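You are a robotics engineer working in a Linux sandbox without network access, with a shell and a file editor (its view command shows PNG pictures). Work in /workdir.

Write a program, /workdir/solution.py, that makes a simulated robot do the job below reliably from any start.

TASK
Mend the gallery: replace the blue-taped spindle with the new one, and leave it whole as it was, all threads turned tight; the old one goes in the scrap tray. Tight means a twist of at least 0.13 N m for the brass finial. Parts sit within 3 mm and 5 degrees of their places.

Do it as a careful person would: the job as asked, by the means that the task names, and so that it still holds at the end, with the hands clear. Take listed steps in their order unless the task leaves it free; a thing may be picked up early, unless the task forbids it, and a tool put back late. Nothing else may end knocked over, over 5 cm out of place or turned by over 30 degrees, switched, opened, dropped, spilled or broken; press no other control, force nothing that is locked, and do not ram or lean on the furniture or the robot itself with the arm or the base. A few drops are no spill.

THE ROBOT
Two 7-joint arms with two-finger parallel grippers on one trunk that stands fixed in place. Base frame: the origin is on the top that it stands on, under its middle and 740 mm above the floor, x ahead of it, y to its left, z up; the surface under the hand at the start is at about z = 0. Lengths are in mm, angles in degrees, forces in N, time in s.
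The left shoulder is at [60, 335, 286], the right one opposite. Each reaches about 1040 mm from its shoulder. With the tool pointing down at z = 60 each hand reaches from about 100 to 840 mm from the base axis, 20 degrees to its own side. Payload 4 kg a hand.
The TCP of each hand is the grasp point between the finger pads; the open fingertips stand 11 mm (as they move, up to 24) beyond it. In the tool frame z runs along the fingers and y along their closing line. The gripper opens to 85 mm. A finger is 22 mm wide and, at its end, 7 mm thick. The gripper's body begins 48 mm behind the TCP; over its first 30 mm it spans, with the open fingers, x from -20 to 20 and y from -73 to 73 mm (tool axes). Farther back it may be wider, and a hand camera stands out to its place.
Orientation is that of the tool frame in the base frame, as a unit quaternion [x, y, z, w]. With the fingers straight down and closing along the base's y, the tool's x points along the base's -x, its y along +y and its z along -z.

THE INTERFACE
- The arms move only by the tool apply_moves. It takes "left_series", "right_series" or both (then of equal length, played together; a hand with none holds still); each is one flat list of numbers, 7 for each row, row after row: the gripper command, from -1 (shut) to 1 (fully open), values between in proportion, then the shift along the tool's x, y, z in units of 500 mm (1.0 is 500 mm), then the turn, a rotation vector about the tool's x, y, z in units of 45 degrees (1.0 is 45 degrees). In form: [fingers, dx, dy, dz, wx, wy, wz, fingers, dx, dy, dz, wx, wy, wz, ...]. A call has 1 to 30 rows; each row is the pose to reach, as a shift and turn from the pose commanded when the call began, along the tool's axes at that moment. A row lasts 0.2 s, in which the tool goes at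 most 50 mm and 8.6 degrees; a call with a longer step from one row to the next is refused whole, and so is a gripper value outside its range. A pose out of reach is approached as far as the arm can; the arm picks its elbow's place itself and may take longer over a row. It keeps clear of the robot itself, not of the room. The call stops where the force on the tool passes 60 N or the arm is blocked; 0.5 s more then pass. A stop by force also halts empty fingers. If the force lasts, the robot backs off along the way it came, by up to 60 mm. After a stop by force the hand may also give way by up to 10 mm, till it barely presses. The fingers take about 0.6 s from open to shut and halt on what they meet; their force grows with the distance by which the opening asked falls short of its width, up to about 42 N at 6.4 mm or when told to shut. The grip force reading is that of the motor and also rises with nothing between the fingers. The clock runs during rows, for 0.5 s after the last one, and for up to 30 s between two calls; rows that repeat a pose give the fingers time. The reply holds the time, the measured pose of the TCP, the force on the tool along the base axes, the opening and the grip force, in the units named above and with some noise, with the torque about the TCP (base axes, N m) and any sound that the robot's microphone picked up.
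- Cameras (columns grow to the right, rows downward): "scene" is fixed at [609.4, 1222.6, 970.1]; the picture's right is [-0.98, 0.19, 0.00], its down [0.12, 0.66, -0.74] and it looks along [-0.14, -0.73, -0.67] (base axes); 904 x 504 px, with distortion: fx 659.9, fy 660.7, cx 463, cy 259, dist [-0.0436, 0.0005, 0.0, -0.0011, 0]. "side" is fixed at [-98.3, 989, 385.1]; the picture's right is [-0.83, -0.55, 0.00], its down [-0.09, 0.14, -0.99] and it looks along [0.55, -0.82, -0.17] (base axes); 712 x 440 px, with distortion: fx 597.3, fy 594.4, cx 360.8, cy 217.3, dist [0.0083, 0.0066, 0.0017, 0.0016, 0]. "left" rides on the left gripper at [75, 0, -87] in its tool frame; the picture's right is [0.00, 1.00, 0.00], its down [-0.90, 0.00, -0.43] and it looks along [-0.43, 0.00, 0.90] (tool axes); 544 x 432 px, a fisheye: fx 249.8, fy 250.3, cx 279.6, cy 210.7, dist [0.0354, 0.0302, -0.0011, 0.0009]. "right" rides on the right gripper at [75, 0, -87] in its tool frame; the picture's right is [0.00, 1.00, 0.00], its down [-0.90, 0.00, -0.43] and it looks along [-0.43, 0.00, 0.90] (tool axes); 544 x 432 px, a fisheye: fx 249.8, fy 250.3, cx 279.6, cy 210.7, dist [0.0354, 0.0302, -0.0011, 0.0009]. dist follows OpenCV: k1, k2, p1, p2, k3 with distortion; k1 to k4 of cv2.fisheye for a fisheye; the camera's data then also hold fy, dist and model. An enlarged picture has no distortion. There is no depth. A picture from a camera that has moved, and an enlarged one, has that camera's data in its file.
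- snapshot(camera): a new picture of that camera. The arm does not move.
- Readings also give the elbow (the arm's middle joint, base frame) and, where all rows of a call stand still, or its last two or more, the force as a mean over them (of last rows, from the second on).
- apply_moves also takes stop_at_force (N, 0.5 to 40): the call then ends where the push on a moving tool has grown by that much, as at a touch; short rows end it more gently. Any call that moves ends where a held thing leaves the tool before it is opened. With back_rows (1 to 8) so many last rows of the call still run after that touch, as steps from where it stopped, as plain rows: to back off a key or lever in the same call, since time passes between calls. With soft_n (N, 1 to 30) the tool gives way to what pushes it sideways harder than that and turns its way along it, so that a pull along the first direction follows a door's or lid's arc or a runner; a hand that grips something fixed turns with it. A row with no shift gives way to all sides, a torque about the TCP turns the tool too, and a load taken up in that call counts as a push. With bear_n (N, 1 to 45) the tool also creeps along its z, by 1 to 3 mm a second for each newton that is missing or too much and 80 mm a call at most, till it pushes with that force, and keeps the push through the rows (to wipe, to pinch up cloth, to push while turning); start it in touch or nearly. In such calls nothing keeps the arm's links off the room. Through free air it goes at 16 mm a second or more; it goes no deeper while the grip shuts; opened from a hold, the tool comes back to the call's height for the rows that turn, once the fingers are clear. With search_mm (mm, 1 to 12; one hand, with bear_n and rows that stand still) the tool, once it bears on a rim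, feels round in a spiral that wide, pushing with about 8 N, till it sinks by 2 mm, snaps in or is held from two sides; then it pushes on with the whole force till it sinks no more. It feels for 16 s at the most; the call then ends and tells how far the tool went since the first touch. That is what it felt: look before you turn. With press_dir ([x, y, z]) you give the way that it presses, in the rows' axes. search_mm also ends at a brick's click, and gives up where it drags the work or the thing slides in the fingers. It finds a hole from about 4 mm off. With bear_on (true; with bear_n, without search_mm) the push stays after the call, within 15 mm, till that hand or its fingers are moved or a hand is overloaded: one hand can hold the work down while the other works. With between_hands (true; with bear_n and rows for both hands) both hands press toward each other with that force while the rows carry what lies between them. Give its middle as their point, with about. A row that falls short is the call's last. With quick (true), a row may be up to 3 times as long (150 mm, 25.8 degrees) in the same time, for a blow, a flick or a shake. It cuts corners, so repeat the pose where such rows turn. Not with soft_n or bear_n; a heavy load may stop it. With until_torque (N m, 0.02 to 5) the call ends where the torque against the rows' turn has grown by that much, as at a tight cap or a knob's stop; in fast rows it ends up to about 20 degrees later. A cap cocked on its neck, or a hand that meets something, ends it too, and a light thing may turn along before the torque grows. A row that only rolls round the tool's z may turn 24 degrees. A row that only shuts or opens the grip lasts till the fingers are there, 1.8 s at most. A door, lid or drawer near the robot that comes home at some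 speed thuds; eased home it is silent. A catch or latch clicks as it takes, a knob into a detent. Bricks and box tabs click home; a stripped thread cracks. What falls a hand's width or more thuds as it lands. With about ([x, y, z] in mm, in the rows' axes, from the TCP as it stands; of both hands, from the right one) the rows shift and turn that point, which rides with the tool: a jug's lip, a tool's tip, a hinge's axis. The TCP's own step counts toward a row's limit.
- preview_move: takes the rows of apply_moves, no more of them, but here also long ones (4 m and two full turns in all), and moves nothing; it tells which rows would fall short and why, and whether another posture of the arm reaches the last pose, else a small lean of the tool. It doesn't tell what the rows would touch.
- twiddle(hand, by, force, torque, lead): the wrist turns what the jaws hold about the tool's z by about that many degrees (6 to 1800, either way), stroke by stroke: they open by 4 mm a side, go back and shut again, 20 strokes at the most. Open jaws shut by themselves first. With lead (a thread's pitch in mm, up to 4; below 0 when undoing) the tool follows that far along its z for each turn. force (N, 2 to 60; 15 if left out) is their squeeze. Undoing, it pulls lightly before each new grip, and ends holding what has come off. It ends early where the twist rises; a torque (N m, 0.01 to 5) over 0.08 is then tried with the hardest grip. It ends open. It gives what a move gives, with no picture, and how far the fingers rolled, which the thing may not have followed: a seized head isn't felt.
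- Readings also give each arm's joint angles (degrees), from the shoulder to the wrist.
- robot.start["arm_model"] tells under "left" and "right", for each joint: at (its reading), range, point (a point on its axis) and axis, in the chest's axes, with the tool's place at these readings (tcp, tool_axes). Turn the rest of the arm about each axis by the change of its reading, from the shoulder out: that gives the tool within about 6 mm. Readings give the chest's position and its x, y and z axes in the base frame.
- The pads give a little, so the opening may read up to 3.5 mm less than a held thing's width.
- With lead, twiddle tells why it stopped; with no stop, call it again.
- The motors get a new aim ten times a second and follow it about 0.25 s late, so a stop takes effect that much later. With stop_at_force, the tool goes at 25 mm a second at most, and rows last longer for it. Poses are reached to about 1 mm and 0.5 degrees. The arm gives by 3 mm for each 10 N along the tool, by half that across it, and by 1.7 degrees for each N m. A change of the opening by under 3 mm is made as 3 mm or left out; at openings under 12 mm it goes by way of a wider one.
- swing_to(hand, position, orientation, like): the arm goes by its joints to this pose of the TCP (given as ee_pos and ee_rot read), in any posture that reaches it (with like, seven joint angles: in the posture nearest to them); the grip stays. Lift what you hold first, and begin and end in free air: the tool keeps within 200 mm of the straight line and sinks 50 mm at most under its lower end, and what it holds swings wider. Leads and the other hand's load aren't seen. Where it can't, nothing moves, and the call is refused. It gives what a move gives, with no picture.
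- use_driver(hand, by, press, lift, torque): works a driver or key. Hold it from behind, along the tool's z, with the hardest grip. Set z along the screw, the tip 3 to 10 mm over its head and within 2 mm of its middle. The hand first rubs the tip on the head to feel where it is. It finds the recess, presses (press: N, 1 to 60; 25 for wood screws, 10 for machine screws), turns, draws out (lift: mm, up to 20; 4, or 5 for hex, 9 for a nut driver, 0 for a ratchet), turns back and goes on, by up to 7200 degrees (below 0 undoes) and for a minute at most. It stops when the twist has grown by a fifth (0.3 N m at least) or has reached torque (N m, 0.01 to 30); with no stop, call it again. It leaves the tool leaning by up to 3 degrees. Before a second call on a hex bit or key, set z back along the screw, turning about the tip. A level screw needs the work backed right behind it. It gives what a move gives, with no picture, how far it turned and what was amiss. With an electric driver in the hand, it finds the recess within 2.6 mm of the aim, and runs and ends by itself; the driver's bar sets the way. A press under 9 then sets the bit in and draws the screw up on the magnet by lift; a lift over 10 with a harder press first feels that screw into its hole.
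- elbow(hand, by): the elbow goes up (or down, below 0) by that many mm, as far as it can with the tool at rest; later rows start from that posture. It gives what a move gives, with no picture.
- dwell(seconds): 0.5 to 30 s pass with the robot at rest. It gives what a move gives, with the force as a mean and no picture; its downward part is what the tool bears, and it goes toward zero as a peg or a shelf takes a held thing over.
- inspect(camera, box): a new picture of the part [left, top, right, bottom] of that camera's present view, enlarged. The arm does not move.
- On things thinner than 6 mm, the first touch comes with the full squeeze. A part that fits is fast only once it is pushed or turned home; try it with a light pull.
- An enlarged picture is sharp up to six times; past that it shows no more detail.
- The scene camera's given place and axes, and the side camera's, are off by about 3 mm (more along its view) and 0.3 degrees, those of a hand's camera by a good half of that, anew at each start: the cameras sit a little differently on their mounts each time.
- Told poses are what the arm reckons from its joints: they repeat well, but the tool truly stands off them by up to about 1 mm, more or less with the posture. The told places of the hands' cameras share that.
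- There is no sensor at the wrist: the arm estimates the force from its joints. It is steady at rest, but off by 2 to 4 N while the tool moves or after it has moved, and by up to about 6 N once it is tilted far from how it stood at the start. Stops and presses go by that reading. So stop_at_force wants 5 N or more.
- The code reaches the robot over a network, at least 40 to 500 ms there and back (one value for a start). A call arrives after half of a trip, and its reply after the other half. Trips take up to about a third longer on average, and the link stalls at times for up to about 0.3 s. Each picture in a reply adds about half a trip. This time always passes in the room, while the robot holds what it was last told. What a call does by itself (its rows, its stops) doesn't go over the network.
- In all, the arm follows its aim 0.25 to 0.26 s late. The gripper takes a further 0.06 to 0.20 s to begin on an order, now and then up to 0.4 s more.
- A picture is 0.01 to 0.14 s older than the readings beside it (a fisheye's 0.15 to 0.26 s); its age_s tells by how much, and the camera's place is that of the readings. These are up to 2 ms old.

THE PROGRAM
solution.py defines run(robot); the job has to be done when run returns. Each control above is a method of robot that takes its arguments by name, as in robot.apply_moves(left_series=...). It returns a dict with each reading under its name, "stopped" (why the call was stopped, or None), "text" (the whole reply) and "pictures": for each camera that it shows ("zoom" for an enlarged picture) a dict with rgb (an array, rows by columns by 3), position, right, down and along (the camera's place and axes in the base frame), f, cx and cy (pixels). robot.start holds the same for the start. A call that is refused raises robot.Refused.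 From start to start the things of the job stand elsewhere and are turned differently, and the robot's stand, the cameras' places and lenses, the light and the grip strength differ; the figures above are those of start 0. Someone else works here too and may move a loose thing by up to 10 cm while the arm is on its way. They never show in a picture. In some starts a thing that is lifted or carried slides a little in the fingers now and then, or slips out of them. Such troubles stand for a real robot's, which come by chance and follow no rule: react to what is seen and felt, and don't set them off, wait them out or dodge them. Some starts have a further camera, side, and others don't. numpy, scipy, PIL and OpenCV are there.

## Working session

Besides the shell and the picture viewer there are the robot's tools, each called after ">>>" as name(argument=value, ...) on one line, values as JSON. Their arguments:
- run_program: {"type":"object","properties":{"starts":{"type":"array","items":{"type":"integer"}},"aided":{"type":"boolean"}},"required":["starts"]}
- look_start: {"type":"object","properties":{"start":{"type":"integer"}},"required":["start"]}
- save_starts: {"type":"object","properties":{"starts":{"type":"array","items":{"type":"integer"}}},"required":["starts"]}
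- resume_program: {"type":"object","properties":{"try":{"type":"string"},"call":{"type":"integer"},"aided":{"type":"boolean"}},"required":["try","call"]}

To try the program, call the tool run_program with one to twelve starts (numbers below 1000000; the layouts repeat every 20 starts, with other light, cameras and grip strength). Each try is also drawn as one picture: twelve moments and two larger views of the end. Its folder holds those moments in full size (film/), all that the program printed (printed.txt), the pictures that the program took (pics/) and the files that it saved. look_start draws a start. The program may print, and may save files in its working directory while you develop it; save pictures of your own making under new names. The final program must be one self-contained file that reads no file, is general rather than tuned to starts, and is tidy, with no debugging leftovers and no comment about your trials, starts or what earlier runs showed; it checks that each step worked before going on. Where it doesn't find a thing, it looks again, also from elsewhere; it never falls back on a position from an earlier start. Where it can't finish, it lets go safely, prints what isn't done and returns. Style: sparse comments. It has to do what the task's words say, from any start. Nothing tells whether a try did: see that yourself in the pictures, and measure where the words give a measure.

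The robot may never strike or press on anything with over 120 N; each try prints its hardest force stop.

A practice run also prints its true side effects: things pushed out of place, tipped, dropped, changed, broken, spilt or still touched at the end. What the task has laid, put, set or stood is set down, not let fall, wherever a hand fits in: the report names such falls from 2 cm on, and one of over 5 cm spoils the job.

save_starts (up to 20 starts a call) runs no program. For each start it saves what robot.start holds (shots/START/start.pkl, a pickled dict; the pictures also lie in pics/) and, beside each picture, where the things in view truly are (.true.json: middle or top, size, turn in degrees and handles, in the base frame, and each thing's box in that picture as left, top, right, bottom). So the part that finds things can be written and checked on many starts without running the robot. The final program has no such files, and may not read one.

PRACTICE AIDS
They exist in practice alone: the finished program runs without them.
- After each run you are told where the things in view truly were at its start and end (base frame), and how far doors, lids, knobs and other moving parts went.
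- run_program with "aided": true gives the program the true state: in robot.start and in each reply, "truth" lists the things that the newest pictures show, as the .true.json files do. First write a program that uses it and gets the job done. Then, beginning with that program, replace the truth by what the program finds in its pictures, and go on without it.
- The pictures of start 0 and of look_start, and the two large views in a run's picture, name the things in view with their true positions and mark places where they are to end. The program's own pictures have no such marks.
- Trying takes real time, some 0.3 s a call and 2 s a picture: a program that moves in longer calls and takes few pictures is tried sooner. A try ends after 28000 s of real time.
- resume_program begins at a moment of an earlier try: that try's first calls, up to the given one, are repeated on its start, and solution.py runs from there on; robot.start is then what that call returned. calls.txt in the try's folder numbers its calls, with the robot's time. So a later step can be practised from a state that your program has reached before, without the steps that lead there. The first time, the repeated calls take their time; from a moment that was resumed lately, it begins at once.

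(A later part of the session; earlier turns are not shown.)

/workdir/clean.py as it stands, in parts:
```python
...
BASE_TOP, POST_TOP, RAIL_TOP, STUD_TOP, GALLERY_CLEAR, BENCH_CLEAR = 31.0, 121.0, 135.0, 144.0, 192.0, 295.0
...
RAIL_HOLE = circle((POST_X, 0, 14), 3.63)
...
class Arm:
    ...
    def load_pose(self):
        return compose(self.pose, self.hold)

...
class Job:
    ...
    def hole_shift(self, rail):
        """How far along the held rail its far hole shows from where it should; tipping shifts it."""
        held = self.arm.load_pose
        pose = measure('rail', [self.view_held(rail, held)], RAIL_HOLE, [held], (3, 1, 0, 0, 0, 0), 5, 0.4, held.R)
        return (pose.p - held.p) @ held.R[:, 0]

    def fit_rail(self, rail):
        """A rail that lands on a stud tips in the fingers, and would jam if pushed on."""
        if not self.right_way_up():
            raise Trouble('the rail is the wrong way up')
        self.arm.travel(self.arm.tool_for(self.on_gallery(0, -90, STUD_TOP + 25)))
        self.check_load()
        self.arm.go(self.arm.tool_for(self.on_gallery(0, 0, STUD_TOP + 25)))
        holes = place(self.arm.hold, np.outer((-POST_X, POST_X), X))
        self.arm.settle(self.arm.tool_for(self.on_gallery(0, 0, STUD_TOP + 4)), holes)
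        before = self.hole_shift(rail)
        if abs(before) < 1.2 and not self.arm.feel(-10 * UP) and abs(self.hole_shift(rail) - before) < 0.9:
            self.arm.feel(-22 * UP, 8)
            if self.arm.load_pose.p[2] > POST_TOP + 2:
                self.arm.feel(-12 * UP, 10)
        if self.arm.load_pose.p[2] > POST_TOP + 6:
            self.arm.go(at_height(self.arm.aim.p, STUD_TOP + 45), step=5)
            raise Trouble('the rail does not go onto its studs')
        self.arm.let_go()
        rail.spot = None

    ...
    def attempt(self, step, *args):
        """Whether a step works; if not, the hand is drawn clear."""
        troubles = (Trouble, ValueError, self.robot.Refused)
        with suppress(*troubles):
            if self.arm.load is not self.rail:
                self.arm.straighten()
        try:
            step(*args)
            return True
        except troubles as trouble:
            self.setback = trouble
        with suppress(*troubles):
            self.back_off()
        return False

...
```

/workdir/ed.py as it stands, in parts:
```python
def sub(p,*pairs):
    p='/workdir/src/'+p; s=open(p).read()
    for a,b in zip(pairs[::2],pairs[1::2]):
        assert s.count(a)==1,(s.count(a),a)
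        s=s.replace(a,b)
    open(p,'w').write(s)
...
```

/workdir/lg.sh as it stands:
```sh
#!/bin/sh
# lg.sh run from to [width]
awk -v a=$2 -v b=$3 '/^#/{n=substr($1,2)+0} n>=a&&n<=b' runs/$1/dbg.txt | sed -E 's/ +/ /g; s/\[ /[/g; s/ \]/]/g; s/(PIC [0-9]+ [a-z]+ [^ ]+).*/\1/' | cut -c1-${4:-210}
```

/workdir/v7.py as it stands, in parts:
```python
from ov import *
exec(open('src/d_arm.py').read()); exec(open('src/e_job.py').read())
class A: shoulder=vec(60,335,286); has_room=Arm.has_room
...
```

>>> run_program(starts=[202,209,213,218,225,227,235,248,250,261,276,297])

```text
start 202: the program ran to its end; ended at 947 s after 357 calls; force stops 0; side effects: none; picture: runs/039_start202/film.png
truly, at the start (base frame, mm): spindle middle [366.0, 440.0, 76.0], turned -180.0 degrees; spindle middle [322.0, 440.0, 76.0], turned -180.0 degrees; spindle middle [399.0, 353.0, 67.0], turned 148.0 degrees; spindle middle [234.0, 440.0, 76.0], turned -180.0 degrees; top rail middle [300.0, 440.0, 128.0], turned 180.0 degrees; brass finial middle [412.0, 440.0, 155.0], turned -180.0 degrees; brass finial middle [188.0, 440.0, 155.0], turned -180.0 degrees; blue-taped spindle middle [278.0, 440.0, 76.0], turned -180.0 degrees; scrap tray top [619.0, 380.0, 4.0], turned -176.0 degrees; broad diamond middle [420.0, 80.0, 10.0], turned -99.0 degrees; parquetry leaflet middle [589.0, 60.0, 133.0], turned -90.0 degrees; broad diamond middle [325.0, 128.0, 10.0], turned -86.0 degrees; ten-sided frame middle [285.0, -100.0, 12.0], turned -90.0 degrees; broad diamond middle [230.0, 80.0, 10.0], turned -82.0 degrees; broad diamond middle [420.0, 175.0, 10.0], turned -83.0 degrees; gallery base middle [300.0, 440.0, 77.0], turned -180.0 degrees
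truly, at the end (base frame, mm): spindle middle [367.0, 439.0, 76.0], turned -180.0 degrees; spindle middle [323.0, 439.0, 76.0], turned 179.0 degrees; spindle middle [279.0, 439.0, 76.0], turned 147.0 degrees; spindle middle [235.0, 439.0, 76.0], turned 180.0 degrees; top rail middle [302.0, 439.0, 128.0], turned -180.0 degrees; brass finial middle [413.0, 439.0, 155.0], turned -121.0 degrees; brass finial middle [189.0, 439.0, 155.0], turned -137.0 degrees; blue-taped spindle middle [616.0, 380.0, 12.0], turned 5.0 degrees; scrap tray top [619.0, 380.0, 4.0], turned -176.0 degrees; spindle block middle [399.0, 353.0, 11.0], turned 148.0 degrees; gallery base middle [301.0, 439.0, 77.0], turned -180.0 degrees; broad diamond middle [420.0, 175.0, 10.0], turned -83.0 degrees; slim diamond middle [325.0, -328.0, 10.0], turned -86.0 degrees; broad diamond middle [325.0, 128.0, 10.0], turned -86.0 degrees; broad diamond middle [230.0, 175.0, 10.0], turned -96.0 degrees; slim diamond middle [420.0, -280.0, 10.0], turned -99.0 degrees

start 209: the program ran to its end; ended at 975 s after 365 calls; force stops 0; side effects: none; picture: runs/039_start209/film.png
truly, at the start (base frame, mm): spindle middle [366.0, 340.0, 76.0], turned -180.0 degrees; spindle middle [322.0, 340.0, 76.0], turned -180.0 degrees; spindle middle [401.0, 253.0, 67.0], turned 152.0 degrees; spindle middle [234.0, 340.0, 76.0], turned -180.0 degrees; top rail middle [300.0, 340.0, 128.0], turned 180.0 degrees; brass finial middle [412.0, 340.0, 155.0], turned -180.0 degrees; brass finial middle [188.0, 340.0, 155.0], turned -180.0 degrees; blue-taped spindle middle [278.0, 340.0, 76.0], turned -180.0 degrees; scrap tray top [626.0, 312.0, 4.0], turned -178.0 degrees; broad diamond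 middle [420.0, 75.0, 10.0], turned -83.0 degrees; broad diamond middle [325.0, 28.0, 10.0], turned -86.0 degrees; broad diamond middle [420.0, -20.0, 10.0], turned -99.0 degrees; parquetry leaflet middle [589.0, -40.0, 133.0], turned -90.0 degrees; broad diamond middle [230.0, 75.0, 10.0], turned -96.0 degrees; broad diamond middle [230.0, -20.0, 10.0], turned -82.0 degrees; spindle block middle [401.0, 253.0, 11.0], turned 152.0 degrees
truly, at the end (base frame, mm): spindle middle [366.0, 341.0, 76.0], turned -179.0 degrees; spindle middle [322.0, 341.0, 76.0], turned -179.0 degrees; spindle middle [279.0, 341.0, 76.0], turned 152.0 degrees; spindle middle [234.0, 340.0, 76.0], turned 180.0 degrees; top rail middle [300.0, 340.0, 128.0], turned -180.0 degrees; brass finial middle [413.0, 341.0, 155.0], turned -118.0 degrees; brass finial middle [189.0, 340.0, 155.0], turned -152.0 degrees; blue-taped spindle middle [618.0, 314.0, 12.0], turned 2.0 degrees; scrap tray top [626.0, 312.0, 4.0], turned -178.0 degrees; gallery base middle [301.0, 340.0, 77.0], turned -180.0 degrees; spindle block middle [401.0, 253.0, 11.0], turned 152.0 degrees; scrap tray middle [626.0, 312.0, 18.0], turned -178.0 degrees; slim diamond middle [420.0, -380.0, 10.0], turned -99.0 degrees; ten-sided frame middle [285.0, -200.0, 12.0], turned -90.0 degrees; slim diamond middle [325.0, -428.0, 10.0], turned -86.0 degrees; broad diamond middle [420.0, 75.0, 10.0], turned -83.0 degrees

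start 213: the program ran to its end; ended at 1023 s after 356 calls; force stops 0; side effects: none; picture: runs/039_start213/film.png
truly, at the start (base frame, mm): spindle middle [366.0, 340.0, 76.0], turned -180.0 degrees; spindle middle [322.0, 340.0, 76.0], turned -180.0 degrees; spindle middle [513.0, 348.0, 67.0], turned -167.0 degrees; spindle middle [234.0, 340.0, 76.0], turned -180.0 degrees; top rail middle [300.0, 340.0, 128.0], turned 180.0 degrees; brass finial middle [412.0, 340.0, 155.0], turned -180.0 degrees; brass finial middle [188.0, 340.0, 155.0], turned -180.0 degrees; blue-taped spindle middle [278.0, 340.0, 76.0], turned -180.0 degrees; scrap tray top [630.0, 338.0, 4.0], turned -176.0 degrees; gallery base middle [300.0, 340.0, 77.0], turned -180.0 degrees; parquetry leaflet middle [589.0, -40.0, 133.0], turned -90.0 degrees; broad diamond middle [325.0, 28.0, 10.0], turned -86.0 degrees; broad diamond middle [420.0, 75.0, 10.0], turned -83.0 degrees; broad diamond middle [420.0, -20.0, 10.0], turned -99.0 degrees; broad diamond middle [230.0, 75.0, 10.0], turned -96.0 degrees; broad diamond middle [230.0, -20.0, 10.0], turned -82.0 degrees
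truly, at the end (base frame, mm): spindle middle [365.0, 341.0, 76.0], turned 179.0 degrees; spindle middle [321.0, 341.0, 76.0], turned 179.0 degrees; spindle middle [277.0, 341.0, 76.0], turned -166.0 degrees; spindle middle [233.0, 341.0, 76.0], turned -180.0 degrees; top rail middle [299.0, 341.0, 128.0], turned -180.0 degrees; brass finial middle [411.0, 341.0, 155.0], turned -117.0 degrees; brass finial middle [187.0, 341.0, 155.0], turned -157.0 degrees; blue-taped spindle middle [627.0, 340.0, 12.0], turned 4.0 degrees; scrap tray top [630.0, 338.0, 4.0], turned -176.0 degrees; gallery base middle [299.0, 341.0, 77.0], turned -180.0 degrees; spindle block middle [513.0, 348.0, 11.0], turned -167.0 degrees; slim diamond middle [420.0, -380.0, 10.0], turned -99.0 degrees; scrap tray middle [630.0, 338.0, 18.0], turned -176.0 degrees; ten-sided frame middle [285.0, -200.0, 12.0], turned -90.0 degrees; slim diamond middle [325.0, -428.0, 10.0], turned -86.0 degrees; broad diamond middle [420.0, 75.0, 10.0], turned -83.0 degrees

start 218: the program ran to its end; ended at 1048 s after 400 calls; force stops 0; side effects: none; picture: runs/039_start218/film.png
truly, at the start (base frame, mm): spindle middle [416.0, 290.0, 76.0], turned -180.0 degrees; spindle middle [372.0, 290.0, 76.0], turned -180.0 degrees; spindle middle [565.0, 276.0, 67.0], turned -172.0 degrees; spindle middle [284.0, 290.0, 76.0], turned -180.0 degrees; top rail middle [350.0, 290.0, 128.0], turned 180.0 degrees; brass finial middle [462.0, 290.0, 155.0], turned -180.0 degrees; brass finial middle [238.0, 290.0, 155.0], turned -180.0 degrees; blue-taped spindle middle [328.0, 290.0, 76.0], turned -180.0 degrees; scrap tray top [683.0, 224.0, 4.0], turned -177.0 degrees; broad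 diamond middle [375.0, -22.0, 10.0], turned -86.0 degrees; broad diamond middle [280.0, 25.0, 10.0], turned -96.0 degrees; broad diamond middle [470.0, 25.0, 10.0], turned -83.0 degrees; broad diamond middle [280.0, -70.0, 10.0], turned -82.0 degrees; broad diamond middle [470.0, -70.0, 10.0], turned -99.0 degrees; gallery base middle [350.0, 290.0, 77.0], turned -180.0 degrees; parquetry leaflet middle [639.0, -90.0, 133.0], turned -90.0 degrees
truly, at the end (base frame, mm): spindle middle [415.0, 290.0, 76.0], turned 180.0 degrees; spindle middle [371.0, 290.0, 76.0], turned -180.0 degrees; spindle middle [327.0, 290.0, 76.0], turned -171.0 degrees; spindle middle [283.0, 289.0, 76.0], turned -179.0 degrees; top rail middle [349.0, 289.0, 128.0], turned -180.0 degrees; brass finial middle [461.0, 291.0, 155.0], turned -127.0 degrees; brass finial middle [237.0, 289.0, 155.0], turned -126.0 degrees; blue-taped spindle middle [678.0, 225.0, 12.0], turned 2.0 degrees; scrap tray top [683.0, 224.0, 4.0], turned -177.0 degrees; gallery base middle [349.0, 290.0, 77.0], turned -180.0 degrees; spindle block middle [565.0, 276.0, 11.0], turned -172.0 degrees; ten-sided frame middle [335.0, -250.0, 12.0], turned -90.0 degrees; slim diamond middle [375.0, -478.0, 10.0], turned -86.0 degrees; slim diamond middle [470.0, -430.0, 10.0], turned -99.0 degrees
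FAILED bring rail | the rail does not go onto its studs | t 547.5 #221
FAILED see_rail_home rail | the rail is not where it should be | t 573.9 #236

start 225: the program ran to its end; ended at 1009 s after 387 calls; force stops 0; side effects: none; picture: runs/039_start225/film.png
truly, at the start (base frame, mm): spindle middle [366.0, 290.0, 76.0], turned -180.0 degrees; spindle middle [322.0, 290.0, 76.0], turned -180.0 degrees; spindle middle [511.0, 226.0, 67.0], turned 168.0 degrees; spindle middle [234.0, 290.0, 76.0], turned -180.0 degrees; top rail middle [300.0, 290.0, 128.0], turned 180.0 degrees; brass finial middle [412.0, 290.0, 155.0], turned -180.0 degrees; brass finial middle [188.0, 290.0, 155.0], turned -180.0 degrees; blue-taped spindle middle [278.0, 290.0, 76.0], turned -180.0 degrees; scrap tray top [621.0, 266.0, 4.0], turned -178.0 degrees; parquetry leaflet middle [589.0, -90.0, 133.0], turned -90.0 degrees; broad diamond middle [420.0, 25.0, 10.0], turned -83.0 degrees; broad diamond middle [420.0, -70.0, 10.0], turned -99.0 degrees; broad diamond middle [325.0, -22.0, 10.0], turned -86.0 degrees; spindle block middle [511.0, 226.0, 11.0], turned 168.0 degrees; gallery base middle [300.0, 290.0, 77.0], turned -180.0 degrees; broad diamond middle [230.0, 25.0, 10.0], turned -96.0 degrees
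truly, at the end (base frame, mm): spindle middle [366.0, 291.0, 76.0], turned -179.0 degrees; spindle middle [322.0, 290.0, 76.0], turned -179.0 degrees; spindle middle [278.0, 290.0, 76.0], turned 168.0 degrees; spindle middle [234.0, 289.0, 76.0], turned -179.0 degrees; top rail middle [300.0, 290.0, 128.0], turned -180.0 degrees; brass finial middle [412.0, 291.0, 155.0], turned -129.0 degrees; brass finial middle [188.0, 289.0, 155.0], turned -152.0 degrees; blue-taped spindle middle [625.0, 266.0, 12.0], turned 2.0 degrees; scrap tray top [622.0, 266.0, 4.0], turned -178.0 degrees; gallery base middle [300.0, 290.0, 77.0], turned -180.0 degrees; spindle block middle [511.0, 226.0, 11.0], turned 168.0 degrees; ten-sided frame middle [285.0, -250.0, 12.0], turned -90.0 degrees; scrap tray middle [622.0, 266.0, 18.0], turned -178.0 degrees; slim diamond middle [420.0, -430.0, 10.0], turned -99.0 degrees; slim diamond middle [325.0, -478.0, 10.0], turned -86.0 degrees
FAILED bring near finial | the near finial is not between the fingers | t 774.6 #301
FAILED measure_on_post near finial | the near finial is not where it should be | t 788.9 #309

start 227: the program ran to its end; ended at 957 s after 357 calls; force stops 0; side effects: none; picture: runs/039_start227/film.png
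truly, at the start (base frame, mm): spindle middle [366.0, 390.0, 76.0], turned -180.0 degrees; spindle middle [322.0, 390.0, 76.0], turned -180.0 degrees; spindle middle [438.0, 305.0, 67.0], turned -180.0 degrees; spindle middle [234.0, 390.0, 76.0], turned -180.0 degrees; top rail middle [300.0, 390.0, 128.0], turned 180.0 degrees; brass finial middle [412.0, 390.0, 155.0], turned -180.0 degrees; brass finial middle [188.0, 390.0, 155.0], turned -180.0 degrees; blue-taped spindle middle [278.0, 390.0, 76.0], turned -180.0 degrees; scrap tray top [627.0, 374.0, 4.0], turned -176.0 degrees; parquetry leaflet middle [589.0, 10.0, 133.0], turned -90.0 degrees; broad diamond middle [420.0, 30.0, 10.0], turned -99.0 degrees; broad diamond middle [420.0, 125.0, 10.0], turned -83.0 degrees; broad diamond middle [325.0, 78.0, 10.0], turned -86.0 degrees; gallery base middle [300.0, 390.0, 77.0], turned -180.0 degrees; broad diamond middle [230.0, 30.0, 10.0], turned -82.0 degrees; broad diamond middle [230.0, 125.0, 10.0], turned -96.0 degrees
truly, at the end (base frame, mm): spindle middle [367.0, 391.0, 76.0], turned 179.0 degrees; spindle middle [323.0, 391.0, 76.0], turned 180.0 degrees; spindle middle [279.0, 390.0, 76.0], turned -180.0 degrees; spindle middle [235.0, 390.0, 76.0], turned -180.0 degrees; top rail middle [301.0, 390.0, 128.0], turned -180.0 degrees; brass finial middle [413.0, 391.0, 155.0], turned -120.0 degrees; brass finial middle [189.0, 390.0, 155.0], turned -150.0 degrees; blue-taped spindle middle [620.0, 377.0, 12.0], turned 5.0 degrees; scrap tray top [627.0, 374.0, 4.0], turned -176.0 degrees; gallery base middle [301.0, 391.0, 77.0], turned -180.0 degrees; spindle block middle [437.0, 305.0, 11.0], turned -180.0 degrees; broad diamond middle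 [420.0, 125.0, 10.0], turned -83.0 degrees; slim diamond middle [325.0, -378.0, 10.0], turned -86.0 degrees; slim diamond middle [420.0, -330.0, 10.0], turned -99.0 degrees; scrap tray middle [627.0, 374.0, 18.0], turned -176.0 degrees; slim diamond middle [420.0, -425.0, 10.0], turned -83.0 degrees

start 235: the program ran to its end; ended at 892 s after 347 calls; force stops 0; side effects: none; picture: runs/039_start235/film.png
truly, at the start (base frame, mm): spindle middle [416.0, 290.0, 76.0], turned -180.0 degrees; spindle middle [372.0, 290.0, 76.0], turned -180.0 degrees; spindle middle [497.0, 206.0, 67.0], turned -178.0 degrees; spindle middle [284.0, 290.0, 76.0], turned -180.0 degrees; top rail middle [350.0, 290.0, 128.0], turned 180.0 degrees; brass finial middle [462.0, 290.0, 155.0], turned -180.0 degrees; brass finial middle [238.0, 290.0, 155.0], turned -180.0 degrees; blue-taped spindle middle [328.0, 290.0, 76.0], turned -180.0 degrees; scrap tray top [671.0, 282.0, 4.0], turned 172.0 degrees; broad diamond middle [375.0, -22.0, 10.0], turned -86.0 degrees; broad diamond middle [280.0, 25.0, 10.0], turned -96.0 degrees; broad diamond middle [470.0, 25.0, 10.0], turned -83.0 degrees; broad diamond middle [280.0, -70.0, 10.0], turned -82.0 degrees; broad diamond middle [470.0, -70.0, 10.0], turned -99.0 degrees; parquetry leaflet middle [639.0, -90.0, 133.0], turned -90.0 degrees; spindle block middle [497.0, 206.0, 11.0], turned -178.0 degrees
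truly, at the end (base frame, mm): spindle middle [415.0, 290.0, 76.0], turned 180.0 degrees; spindle middle [371.0, 290.0, 76.0], turned -180.0 degrees; spindle middle [328.0, 289.0, 76.0], turned -155.0 degrees; spindle middle [284.0, 289.0, 76.0], turned -179.0 degrees; top rail middle [350.0, 290.0, 128.0], turned -180.0 degrees; brass finial middle [462.0, 291.0, 155.0], turned -125.0 degrees; brass finial middle [238.0, 289.0, 155.0], turned -130.0 degrees; blue-taped spindle middle [666.0, 281.0, 12.0], turned -8.0 degrees; scrap tray top [671.0, 282.0, 4.0], turned 172.0 degrees; gallery base middle [350.0, 290.0, 77.0], turned -180.0 degrees; spindle block middle [497.0, 206.0, 11.0], turned -178.0 degrees; ten-sided frame middle [335.0, -250.0, 12.0], turned -90.0 degrees; slim diamond middle [375.0, -478.0, 10.0], turned -86.0 degrees; slim diamond middle [470.0, -430.0, 10.0], turned -99.0 degrees; scrap tray middle [671.0, 282.0, 18.0], turned 172.0 degrees

start 248: the program ran to its end; ended at 1039 s after 394 calls; force stops 0; side effects: none; picture: runs/039_start248/film.png
truly, at the start (base frame, mm): spindle middle [366.0, 290.0, 76.0], turned -180.0 degrees; spindle middle [322.0, 290.0, 76.0], turned -180.0 degrees; spindle middle [504.0, 334.0, 67.0], turned -171.0 degrees; spindle middle [234.0, 290.0, 76.0], turned -180.0 degrees; top rail middle [300.0, 290.0, 128.0], turned 180.0 degrees; brass finial middle [412.0, 290.0, 155.0], turned -180.0 degrees; brass finial middle [188.0, 290.0, 155.0], turned -180.0 degrees; blue-taped spindle middle [278.0, 290.0, 76.0], turned -180.0 degrees; scrap tray top [616.0, 227.0, 4.0], turned 178.0 degrees; broad diamond middle [420.0, 25.0, 10.0], turned -83.0 degrees; broad diamond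 middle [325.0, -22.0, 10.0], turned -86.0 degrees; broad diamond middle [420.0, -70.0, 10.0], turned -99.0 degrees; parquetry leaflet middle [589.0, -90.0, 133.0], turned -90.0 degrees; broad diamond middle [230.0, 25.0, 10.0], turned -96.0 degrees; broad diamond middle [230.0, -70.0, 10.0], turned -82.0 degrees; gallery base middle [300.0, 290.0, 77.0], turned -180.0 degrees
truly, at the end (base frame, mm): spindle middle [365.0, 290.0, 76.0], turned -180.0 degrees; spindle middle [321.0, 290.0, 76.0], turned -179.0 degrees; spindle middle [277.0, 290.0, 76.0], turned -170.0 degrees; spindle middle [233.0, 289.0, 76.0], turned -179.0 degrees; top rail middle [299.0, 290.0, 128.0], turned -180.0 degrees; brass finial middle [411.0, 291.0, 155.0], turned -164.0 degrees; brass finial middle [187.0, 289.0, 155.0], turned -161.0 degrees; blue-taped spindle middle [613.0, 229.0, 12.0], turned -2.0 degrees; scrap tray top [617.0, 227.0, 4.0], turned 178.0 degrees; gallery base middle [299.0, 290.0, 77.0], turned -180.0 degrees; spindle block middle [504.0, 334.0, 11.0], turned -171.0 degrees; ten-sided frame middle [285.0, -250.0, 12.0], turned -90.0 degrees; scrap tray middle [617.0, 227.0, 18.0], turned 178.0 degrees; slim diamond middle [420.0, -430.0, 10.0], turned -99.0 degrees; slim diamond middle [325.0, -478.0, 10.0], turned -86.0 degrees
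FAILED bring far finial | the far finial slipped out of the fingers | t 184.1 #64
FAILED bring rail | the rail slipped out of the fingers | t 538.3 #214
FAILED see_rail_home rail | the rail is not where it should be | t 550.4 #220

start 250: the program ran to its end; ended at 911 s after 350 calls; force stops 0; side effects: none; picture: runs/039_start250/film.png
truly, at the start (base frame, mm): spindle middle [416.0, 290.0, 76.0], turned -180.0 degrees; spindle middle [372.0, 290.0, 76.0], turned -180.0 degrees; spindle middle [525.0, 217.0, 67.0], turned 170.0 degrees; spindle middle [284.0, 290.0, 76.0], turned -180.0 degrees; top rail middle [350.0, 290.0, 128.0], turned 180.0 degrees; brass finial middle [462.0, 290.0, 155.0], turned -180.0 degrees; brass finial middle [238.0, 290.0, 155.0], turned -180.0 degrees; blue-taped spindle middle [328.0, 290.0, 76.0], turned -180.0 degrees; scrap tray top [683.0, 277.0, 4.0], turned -177.0 degrees; broad diamond middle [375.0, -22.0, 10.0], turned -86.0 degrees; broad diamond middle [470.0, 25.0, 10.0], turned -83.0 degrees; broad diamond middle [280.0, 25.0, 10.0], turned -96.0 degrees; broad diamond middle [470.0, -70.0, 10.0], turned -99.0 degrees; broad diamond middle [280.0, -70.0, 10.0], turned -82.0 degrees; parquetry leaflet middle [639.0, -90.0, 133.0], turned -90.0 degrees; gallery base middle [350.0, 290.0, 77.0], turned -180.0 degrees
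truly, at the end (base frame, mm): spindle middle [415.0, 289.0, 76.0], turned 180.0 degrees; spindle middle [372.0, 289.0, 76.0], turned 180.0 degrees; spindle middle [328.0, 289.0, 76.0], turned 168.0 degrees; spindle middle [284.0, 289.0, 76.0], turned 180.0 degrees; top rail middle [350.0, 289.0, 128.0], turned 180.0 degrees; brass finial middle [462.0, 289.0, 155.0], turned -126.0 degrees; brass finial middle [238.0, 290.0, 155.0], turned -131.0 degrees; blue-taped spindle middle [678.0, 275.0, 12.0], turned 5.0 degrees; scrap tray top [683.0, 277.0, 4.0], turned -177.0 degrees; gallery base middle [350.0, 290.0, 77.0], turned 180.0 degrees; spindle block middle [525.0, 217.0, 11.0], turned 170.0 degrees; ten-sided frame middle [335.0, -250.0, 12.0], turned -90.0 degrees; slim diamond middle [375.0, -478.0, 10.0], turned -86.0 degrees; slim diamond middle [470.0, -430.0, 10.0], turned -99.0 degrees; scrap tray middle [683.0, 277.0, 18.0], turned -177.0 degrees

start 261: the program ran to its end; ended at 900 s after 356 calls; force stops 0; side effects: none; picture: runs/039_start261/film.png
truly, at the start (base frame, mm): spindle middle [416.0, 290.0, 76.0], turned -180.0 degrees; spindle middle [372.0, 290.0, 76.0], turned -180.0 degrees; spindle middle [483.0, 214.0, 67.0], turned -159.0 degrees; spindle middle [284.0, 290.0, 76.0], turned -180.0 degrees; top rail middle [350.0, 290.0, 128.0], turned 180.0 degrees; brass finial middle [462.0, 290.0, 155.0], turned -180.0 degrees; brass finial middle [238.0, 290.0, 155.0], turned -180.0 degrees; blue-taped spindle middle [328.0, 290.0, 76.0], turned -180.0 degrees; scrap tray top [666.0, 295.0, 4.0], turned 177.0 degrees; broad diamond middle [375.0, -22.0, 10.0], turned -86.0 degrees; broad diamond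 middle [280.0, 25.0, 10.0], turned -96.0 degrees; broad diamond middle [470.0, 25.0, 10.0], turned -83.0 degrees; broad diamond middle [280.0, -70.0, 10.0], turned -82.0 degrees; broad diamond middle [470.0, -70.0, 10.0], turned -99.0 degrees; spindle block middle [483.0, 214.0, 11.0], turned -159.0 degrees; parquetry leaflet middle [639.0, -90.0, 133.0], turned -90.0 degrees
truly, at the end (base frame, mm): spindle middle [415.0, 290.0, 76.0], turned 180.0 degrees; spindle middle [371.0, 290.0, 76.0], turned -179.0 degrees; spindle middle [327.0, 290.0, 76.0], turned -161.0 degrees; spindle middle [283.0, 289.0, 76.0], turned -180.0 degrees; top rail middle [349.0, 289.0, 128.0], turned -180.0 degrees; brass finial middle [461.0, 291.0, 155.0], turned -126.0 degrees; brass finial middle [237.0, 289.0, 155.0], turned -126.0 degrees; blue-taped spindle middle [664.0, 296.0, 12.0], turned 0.0 degrees; scrap tray top [665.0, 295.0, 4.0], turned 177.0 degrees; gallery base middle [349.0, 290.0, 77.0], turned -180.0 degrees; spindle block middle [483.0, 214.0, 11.0], turned -159.0 degrees; ten-sided frame middle [335.0, -250.0, 12.0], turned -90.0 degrees; slim diamond middle [375.0, -478.0, 10.0], turned -86.0 degrees; slim diamond middle [470.0, -430.0, 10.0], turned -99.0 degrees; scrap tray middle [665.0, 295.0, 18.0], turned 177.0 degrees

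start 276: the program ran to its end; ended at 986 s after 355 calls; force stops 0; side effects: none; picture: runs/039_start276/film.png
truly, at the start (base frame, mm): spindle middle [416.0, 290.0, 76.0], turned -180.0 degrees; spindle middle [372.0, 290.0, 76.0], turned -180.0 degrees; spindle middle [548.0, 264.0, 67.0], turned 178.0 degrees; spindle middle [284.0, 290.0, 76.0], turned -180.0 degrees; top rail middle [350.0, 290.0, 128.0], turned 180.0 degrees; brass finial middle [462.0, 290.0, 155.0], turned -180.0 degrees; brass finial middle [238.0, 290.0, 155.0], turned -180.0 degrees; blue-taped spindle middle [328.0, 290.0, 76.0], turned -180.0 degrees; scrap tray top [674.0, 283.0, 4.0], turned 175.0 degrees; broad diamond middle [375.0, -22.0, 10.0], turned -86.0 degrees; broad diamond middle [470.0, 25.0, 10.0], turned -83.0 degrees; broad diamond middle [280.0, 25.0, 10.0], turned -96.0 degrees; broad diamond middle [470.0, -70.0, 10.0], turned -99.0 degrees; broad diamond middle [280.0, -70.0, 10.0], turned -82.0 degrees; parquetry leaflet middle [639.0, -90.0, 133.0], turned -90.0 degrees; gallery base middle [350.0, 290.0, 77.0], turned -180.0 degrees
truly, at the end (base frame, mm): spindle middle [415.0, 290.0, 76.0], turned -180.0 degrees; spindle middle [371.0, 290.0, 76.0], turned -180.0 degrees; spindle middle [327.0, 290.0, 76.0], turned 177.0 degrees; spindle middle [284.0, 290.0, 76.0], turned -180.0 degrees; top rail middle [350.0, 290.0, 128.0], turned 180.0 degrees; brass finial middle [461.0, 290.0, 155.0], turned -121.0 degrees; brass finial middle [237.0, 290.0, 155.0], turned -131.0 degrees; blue-taped spindle middle [672.0, 284.0, 12.0], turned -5.0 degrees; scrap tray top [674.0, 283.0, 4.0], turned 175.0 degrees; gallery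 base middle [349.0, 290.0, 77.0], turned 180.0 degrees; spindle block middle [548.0, 264.0, 11.0], turned 178.0 degrees; ten-sided frame middle [335.0, -250.0, 12.0], turned -90.0 degrees; slim diamond middle [375.0, -478.0, 10.0], turned -86.0 degrees; slim diamond middle [470.0, -430.0, 10.0], turned -99.0 degrees; scrap tray middle [674.0, 283.0, 18.0], turned 175.0 degrees

start 297: the program ran to its end; ended at 952 s after 362 calls; force stops 0; side effects: none; picture: runs/039_start297/film.png
truly, at the start (base frame, mm): spindle middle [416.0, 290.0, 76.0], turned -180.0 degrees; spindle middle [372.0, 290.0, 76.0], turned -180.0 degrees; spindle middle [465.0, 207.0, 67.0], turned 176.0 degrees; spindle middle [284.0, 290.0, 76.0], turned -180.0 degrees; top rail middle [350.0, 290.0, 128.0], turned 180.0 degrees; brass finial middle [462.0, 290.0, 155.0], turned -180.0 degrees; brass finial middle [238.0, 290.0, 155.0], turned -180.0 degrees; blue-taped spindle middle [328.0, 290.0, 76.0], turned -180.0 degrees; scrap tray top [662.0, 247.0, 4.0], turned 177.0 degrees; broad diamond middle [375.0, -22.0, 10.0], turned -86.0 degrees; broad diamond middle [280.0, 25.0, 10.0], turned -96.0 degrees; broad diamond middle [470.0, 25.0, 10.0], turned -83.0 degrees; broad diamond middle [280.0, -70.0, 10.0], turned -82.0 degrees; broad diamond middle [470.0, -70.0, 10.0], turned -99.0 degrees; gallery base middle [350.0, 290.0, 77.0], turned -180.0 degrees; spindle block middle [465.0, 207.0, 11.0], turned 176.0 degrees
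truly, at the end (base frame, mm): spindle middle [417.0, 289.0, 76.0], turned -180.0 degrees; spindle middle [373.0, 289.0, 76.0], turned -180.0 degrees; spindle middle [329.0, 289.0, 76.0], turned 175.0 degrees; spindle middle [285.0, 290.0, 76.0], turned -180.0 degrees; top rail middle [351.0, 289.0, 128.0], turned 180.0 degrees; brass finial middle [463.0, 289.0, 155.0], turned -124.0 degrees; brass finial middle [239.0, 289.0, 155.0], turned -128.0 degrees; blue-taped spindle middle [656.0, 249.0, 12.0], turned -2.0 degrees; scrap tray top [663.0, 247.0, 4.0], turned 177.0 degrees; gallery base middle [351.0, 289.0, 77.0], turned 180.0 degrees; spindle block middle [465.0, 207.0, 11.0], turned 176.0 degrees; ten-sided frame middle [335.0, -250.0, 12.0], turned -90.0 degrees; slim diamond middle [375.0, -478.0, 10.0], turned -86.0 degrees; slim diamond middle [470.0, -430.0, 10.0], turned -99.0 degrees; scrap tray middle [663.0, 247.0, 18.0], turned 177.0 degrees
```

```bash
cd /workdir; ./lg.sh 039_start218 205 221 175 | grep -v "PIC\|pose_at_rest"; grep -h "measure_posts POST" runs/039_start218/dbg.txt runs/038_start118/dbg.txt | cut -c1-120; grep -h "hole_shift\|MOVED" runs/039_start218/dbg.txt | grep -v PIC | tail -6 | cut -c1-140
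```

```text
#205 528.9 pick_up/reach_in/feel [359.5 129.8 22.5] e [0.3 0.4 -0.5] yaw 0.5 [-0. 0.1] F [0.4, 0.8, 2.3] Mz 0.21 w 46.4 0.0 j [41 36 10 123 -16 22 -18] 
#206 530.0 pick_up/reach_in/settle [359.6 129.7 22.8] e [0.4 0.3 -0.2] yaw 0.5 [0. 0.] F [0.4, 0.8, 2.3] Mz 0.22 w 46.4 0.0 j [41 36 10 123 -16 22 -18] 
#207 531.1 pick_up/take/grip [359.6 129. 23.7] e [0.4 -0.4 0.7] yaw 0.5 [0. 0.] F [-0.2, 1.2, 5.2] Mz 0.1 w 30.1 39.8 j [41 36 10 123 -16 22 -18] 
 FIT 98 pick_up/take RAIL_FRONT [351. 129.2 0.] d [-0.18 -0.21 0.] rot [0. 0. 0.09] share 1.00
 FIT 99 fit_rail/right_way_up/sockets_show RAIL_SOCKET [351. 129.2 0.] d [-0. -0. 0.] rot [0. 0. 0.] share 0.00
#210 534.3 fit_rail [357.1 197.8 192.3] e [-0.6 -0.3 -0.4] yaw 0.3 [0. 0.] F [1.4, 0.2, 0.3] Mz 0.19 w 30.1 40.0 j [41 11 20 118 -5 51 -18] 
 FIT 100 fit_rail/check_load RAIL_FRONT [348.88 197.82 168.62] d [0.39 -0.2 0.02] rot [-0.01 0.18 0.05] share 1.00
 FIT 101 fit_rail/check_load RAIL_FRONT [348.88 197.82 168.66] d [2.02 -0.19 -0.6] rot [0.01 -3.8 0.06] share 1.00
 FIT 102 fit_rail/check_load RAIL_FRONT [348.89 197.82 168.55] d [-1.28 -0.21 0.49] rot [-0.04 4.14 0.05] share 1.00
 FIT 103 fit_rail/check_load RAIL_FRONT [348.87 197.81 168.78] d [4.36 -0.18 -1.67] rot [0.05 -9.72 0.06] share 1.00
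 FIT 104 fit_rail/check_load RAIL_FRONT [345.31 198.44 173.73] d [-7.44 0.4 6.26] rot [-0.01 2.49 -0.18] share 0.19
 MOVED False [-8.6 -0.3 23.7] slant 0.0 hold [-8.6 -0.3 23.7]
#212 536.4 fit_rail [356.8 288.1 192.3] e [-0.5 -0. -0.4] yaw 0.3 [0.1 0.] F [0.4, -0.9, -0.8] Mz 0.18 w 30.1 40.1 j [30 8 25 122 -4 50 -3] 
#213 537.5 fit_rail/settle [357.2 288.6 171.7] e [-0.1 0.5 0.] yaw 0.3 [0. -0.1] F [0.4, 0.1, -0.6] Mz 0.28 w 30.1 39.7 j [29 10 24 125 -6 46 -1] 
#214 539.0 fit_rail/settle [357.6 288.2 171.6] e [0.3 0.1 -0.1] yaw 0.5 [0.1 0.] F [1.4, -0.4, -0.2] Mz 0.2 w 30.1 39.9 j [29 10 24 125 -6 46 -1] 
 FIT 105 fit_rail/hole_shift RAIL_HOLE [348.96 288.42 147.88] d [-0.09 0.02 -0.] rot [0. 0. 0.] share 1.00
#216 540.7 fit_rail/feel [357.7 287.5 162.3] e [0.4 -0.6 0.6] yaw 0.5 [-0.3 -0.] F [1.2, 0.5, 2.8] Mz 0.3 w 30.1 39.8 j [31 12 27 125 -8 45 1] 
 FIT 106 fit_rail/hole_shift RAIL_HOLE [348.23 288.22 138.66] d [-0.72 0.52 0.] rot [0. 0. 0.] share 0.53
#218 542.6 fit_rail/feel [357.6 287.6 155.2] e [0.3 -0.5 -0.] yaw 0.5 [-0.2 -0.1] F [0.3, -0.2, 1.5] Mz 0.33 w 30.1 39.6 j [30 13 27 126 -8 43 2] stopped in row 4 (left hand):
#219 543.9 fit_rail/feel [357.4 287.4 155.1] e [0.1 -0.7 -0.] yaw 0.3 [-0.1 0.3] F [0.3, -0.5, 1.5] Mz 0.29 w 30.1 40.1 j [31 13 27 126 -8 43 1] stopped in row 3 (left hand): 
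#220 546.2 fit_rail [357.3 287.7 189.2] e [0. -0.4 0.2] yaw 0.5 [0.1 0.1] F [1.0, 0.0, -1.6] Mz -0.09 w 30.1 39.9 j [32 8 27 123 -5 50 -2] 
#221 547.5 back_off [357.3 287.7 215.6] e [0. -0.4 -0.1] yaw 0.5 [0.1 0.1] F [1.3, -0.6, -1.3] Mz -0.21 w 30.1 40.3 j [33 6 27 120 -3 55 -4] 
FAILED bring rail | the rail does not go onto its studs | t 547.5 #221
  FIT 70 measure_posts POST [236.98 288.32 121.  ] d [-0.72 -0.96  0.  ] rot [0. 0. 0.] share 0.99
  FIT 71 measure_posts POST [460.79 289.13 121.  ] d [-0.91 -0.64  0.  ] rot [0. 0. 0.] share 0.86
  FIT 84 measure_posts POST [236.45 287.86 121.  ] d [-0.34 -0.46  0.  ] rot [0. 0. 0.] share 0.99
  FIT 85 measure_posts POST [460.69 288.81 121.  ] d [-0.1  -0.32  0.  ] rot [0. 0. 0.] share 0.86
  FIT 122 measure_posts POST [236.77 288.29 121.  ] d [0.08 0.43 0.  ] rot [0. 0. 0.] share 0.97
  FIT 123 measure_posts POST [460.78 289.02 121.  ] d [0.09 0.21 0.  ] rot [0. 0. 0.] share 0.89
  FIT 65 measure_posts POST [240.07 290.77 121.  ] d [1.5  0.77 0.  ] rot [0. 0. 0.] share 0.99
  FIT 66 measure_posts POST [463.16 290.91 121.  ] d [0.59 0.83 0.  ] rot [0. 0. 0.] share 0.87
  FIT 79 measure_posts POST [239.78 290.38 121.  ] d [ 0.61 -0.4   0.  ] rot [0. 0. 0.] share 0.93
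  FIT 80 measure_posts POST [463.23 290.85 121.  ] d [ 0.07 -0.06  0.  ] rot [0. 0. 0.] share 0.88
  FIT 116 measure_posts POST [239.8  290.32 121.  ] d [ 0.57 -0.05  0.  ] rot [0. 0. 0.] share 0.94
  FIT 117 measure_posts POST [463.22 290.93 121.  ] d [-0.01  0.08  0.  ] rot [0. 0. 0.] share 0.87
  MOVED True [-8.6 -0.3 23.7] slant 5.2 hold [-9.  -0.2 23.2]
  MOVED False [-8.3 -0.1 23.7] slant 0.2 hold [-8.3 -0.1 23.7]
  FIT 143 fit_rail/hole_shift RAIL_HOLE [348.62 288.78 147.68] d [0.1  0.07 0.  ] rot [0. 0. 0.] share 1.00
  FIT 144 fit_rail/hole_shift RAIL_HOLE [347.87 288.19 137.9 ] d [-0.4  -0.13  0.  ] rot [0. 0. 0.] share 1.00
  MOVED False [ 3.1 -0.  32.4] slant -8.2 hold [ 3.1 -0.  32.4]
  MOVED True [ 3.1  0.2 33.3] slant -10.2 hold [ 3.2 -0.1 34. ]
```

```bash
cd /workdir && python3 - <<'E'
import re,glob
for f in sorted(glob.glob('runs/03[689]_*/dbg.txt')):
    out=[];cur=[]
    for l in open(f):
        if 'hole_shift RAIL_HOLE' in l:
            d=re.search(r' d \[([^\]]*)\]',l).group(1).split(); cur.append('(%5.2f %5.2f %s)'%(float(d[0]),float(d[1]),l.split()[-1]))
        elif 'fit_rail/feel' in l or 'fit_rail/settle' in l:
            e=re.search(r' e \[([^\]]*)\]',l).group(1).split(); z=re.search(r'\[([^\]]*)\]',l).group(1).split()[2]; yaw=re.search(r'yaw (\S+)',l).group(1)
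            if 'feel' in l: cur.append('z'+z)
        elif 'fit_rail/let_go/grip' in l or ('FAILED bring rail' in l and cur):
            print(f[5:17],' '.join(cur),'OK' if 'let_go' in l else 'FAIL'); cur=[]
E
```

```text
036_start100 ( 0.11  0.22 1.00) z161.3 ( 0.02  0.02 0.97) z144.4 OK
036_start101 ( 0.00  0.03 1.00) z161.8 ( 0.13  0.36 0.97) z144.4 OK
036_start102 ( 0.12 -0.34 1.00) z161.8 (-0.20 -0.01 0.97) z144.4 OK
036_start103 (-0.08  0.11 1.00) z161.3 ( 0.39 -0.27 0.97) z144.5 OK
036_start104 ( 0.22  0.23 1.00) z161.6 ( 0.17 -0.03 0.95) z144.2 OK
036_start105 ( 0.17 -0.17 1.00) z162.4 ( 0.15 -0.15 0.97) z144.5 OK
036_start106 ( 0.02  0.10 1.00) z162.3 (-0.05  0.34 1.00) z144.7 OK
036_start107 (-0.06 -0.42 1.00) z161.8 (-0.15 -0.21 0.97) z144.5 OK
036_start108 ( 0.50  0.20 1.00) z162.1 ( 0.35  0.14 0.95) z144.4 OK
036_start109 ( 0.07  0.28 0.95) z159.2 ( 0.41  0.02 1.00) z146.3 FAIL
036_start109 (-0.14  0.07 1.00) z161.1 (-0.07  0.09 0.95) z144.3 OK
036_start110 ( 0.40 -0.03 1.00) z162.1 ( 0.05  0.11 0.95) z144.7 OK
036_start111 (-0.64 -0.42 1.00) z161.4 (-0.53 -0.48 1.00) z148.3 FAIL
036_start111 ( 0.23  0.33 1.00) z161.4 (-0.08  0.16 1.00) z144.4 OK
038_start112 ( 0.03  0.33 1.00) z162.3 ( 0.55  0.22 1.00) z144.5 OK
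038_start113 (-0.08  0.32 1.00) z161.3 (-0.14  0.33 1.00) z144.2 OK
038_start114 ( 0.32  0.26 1.00) z161.8 ( 0.46 -0.05 1.00) z144.5 OK
038_start115 (-0.20 -0.16 1.00) z162.1 (-0.05  0.34 1.00) z144.7 OK
038_start116 (-0.10  0.22 1.00) z163.4 (-0.35  0.24 0.97) z146.3 OK
038_start117 (-0.27  0.69 1.00) z161.8 ( 0.10  0.09 1.00) z144.8 OK
038_start118 ( 0.01  0.13 1.00) z167.1 FAIL
038_start118 (-0.27  0.20 1.00) z161.6 (-0.31 -0.08 0.95) z144.5 OK
038_start119 ( 0.18  0.03 1.00) z161.5 (-0.37  0.05 0.97) z144.7 OK
038_start120 (-0.27  0.47 1.00) z161.4 (-0.22  0.18 0.95) z144.8 OK
038_start122 (-0.39  0.16 1.00) z162.9 (-0.37  0.33 0.97) z144.3 OK
038_start125 (-0.21  0.42 1.00) z162.2 (-0.53  0.26 0.97) z144.5 OK
038_start127 (-0.20  0.24 1.00) z163. (-0.18  0.05 0.68) z147.7 OK
039_start202 ( 0.68 -0.00 1.00) z162.7 ( 0.50  0.38 1.00) z144.5 OK
039_start209 (-0.24  0.35 1.00) z163.5 (-0.06  0.33 0.95) z146.2 OK
039_start213 (-0.11  0.29 1.00) z163.2 ( 0.34  0.41 1.00) z146.2 OK
039_start218 (-0.09  0.02 1.00) z162.3 (-0.72  0.52 0.53) z155.2 z155.1 FAIL
039_start218 ( 0.10  0.07 1.00) z161.6 (-0.40 -0.13 1.00) z144.6 OK
039_start225 ( 0.29 -0.28 1.00) z161.1 ( 0.29 -0.25 1.00) z144.5 OK
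039_start227 (-0.04 -0.15 1.00) z163. ( 0.10  0.05 1.00) z146.1 OK
039_start235 (-0.07 -0.04 1.00) z161.9 ( 0.19 -0.06 0.97) z144.7 OK
039_start248 (-0.47  0.36 1.00) z161.2 (-0.60  0.04 0.97) z144.6 OK
039_start250 (-0.31  0.29 1.00) z162.7 (-0.20  0.41 0.95) z144.7 OK
039_start261 (-0.02  0.17 1.00) z165.7 (-0.13 -0.23 1.00) z148.9 OK
039_start276 ( 0.02 -0.26 1.00) z162.1 ( 0.27 -0.01 0.95) z144.8 OK
039_start297 (-0.24  0.29 1.00) z162.3 (-0.36 -0.14 0.97) z144.5 OK
```

```bash
cd /workdir && python3 - <<'E'
from ed import *
sub('e_job.py',
"RAIL_HOLE, [held], (3, 1, 0, 0, 0, 0), 5, 0.4, held.R)","RAIL_HOLE, [held], (3, 1, 0, 0, 0, 0), 5, 0.6, held.R)",
"""            if self.arm.load_pose.p[2] > POST_TOP + 2:
""","""            if 2 < self.arm.load_pose.p[2] - POST_TOP < 6:
""",
"troubles = (Trouble, ValueError, self.robot.Refused)","troubles = (Trouble, ValueError, LookupError, self.robot.Refused)")
E
sh mk.sh; mkdir -p v5a && cp src/* v5a/; cp clean.py solution.py; grep -n '"""\|#' solution.py | cut -c1-135 | awk 'NR%1==0' | wc -l; grep -n "open(\|pickle\|print\|truth\|import" solution.py; md5sum solution.py
```

```text
1514 clean.py
88
2:import math
3:from collections import namedtuple
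4:from contextlib import suppress
5:from itertools import combinations, product
7:import cv2
8:import numpy as np
9:from scipy.optimize import least_squares
10:from scipy.spatial.transform import Rotation
953:    def footprint(self, part):
959:        feet = spots[:, None] + self.footprint(part)
969:                good &= apart(feet[:, :, None], other.spot + self.footprint(other)).min((1, 2)) > 54
1513:        print(f'Stopped: {job.setback}. Not done:', ', '.join(step[0] for step in steps))
3a641bb1aa4377998894773992571293  solution.py
```

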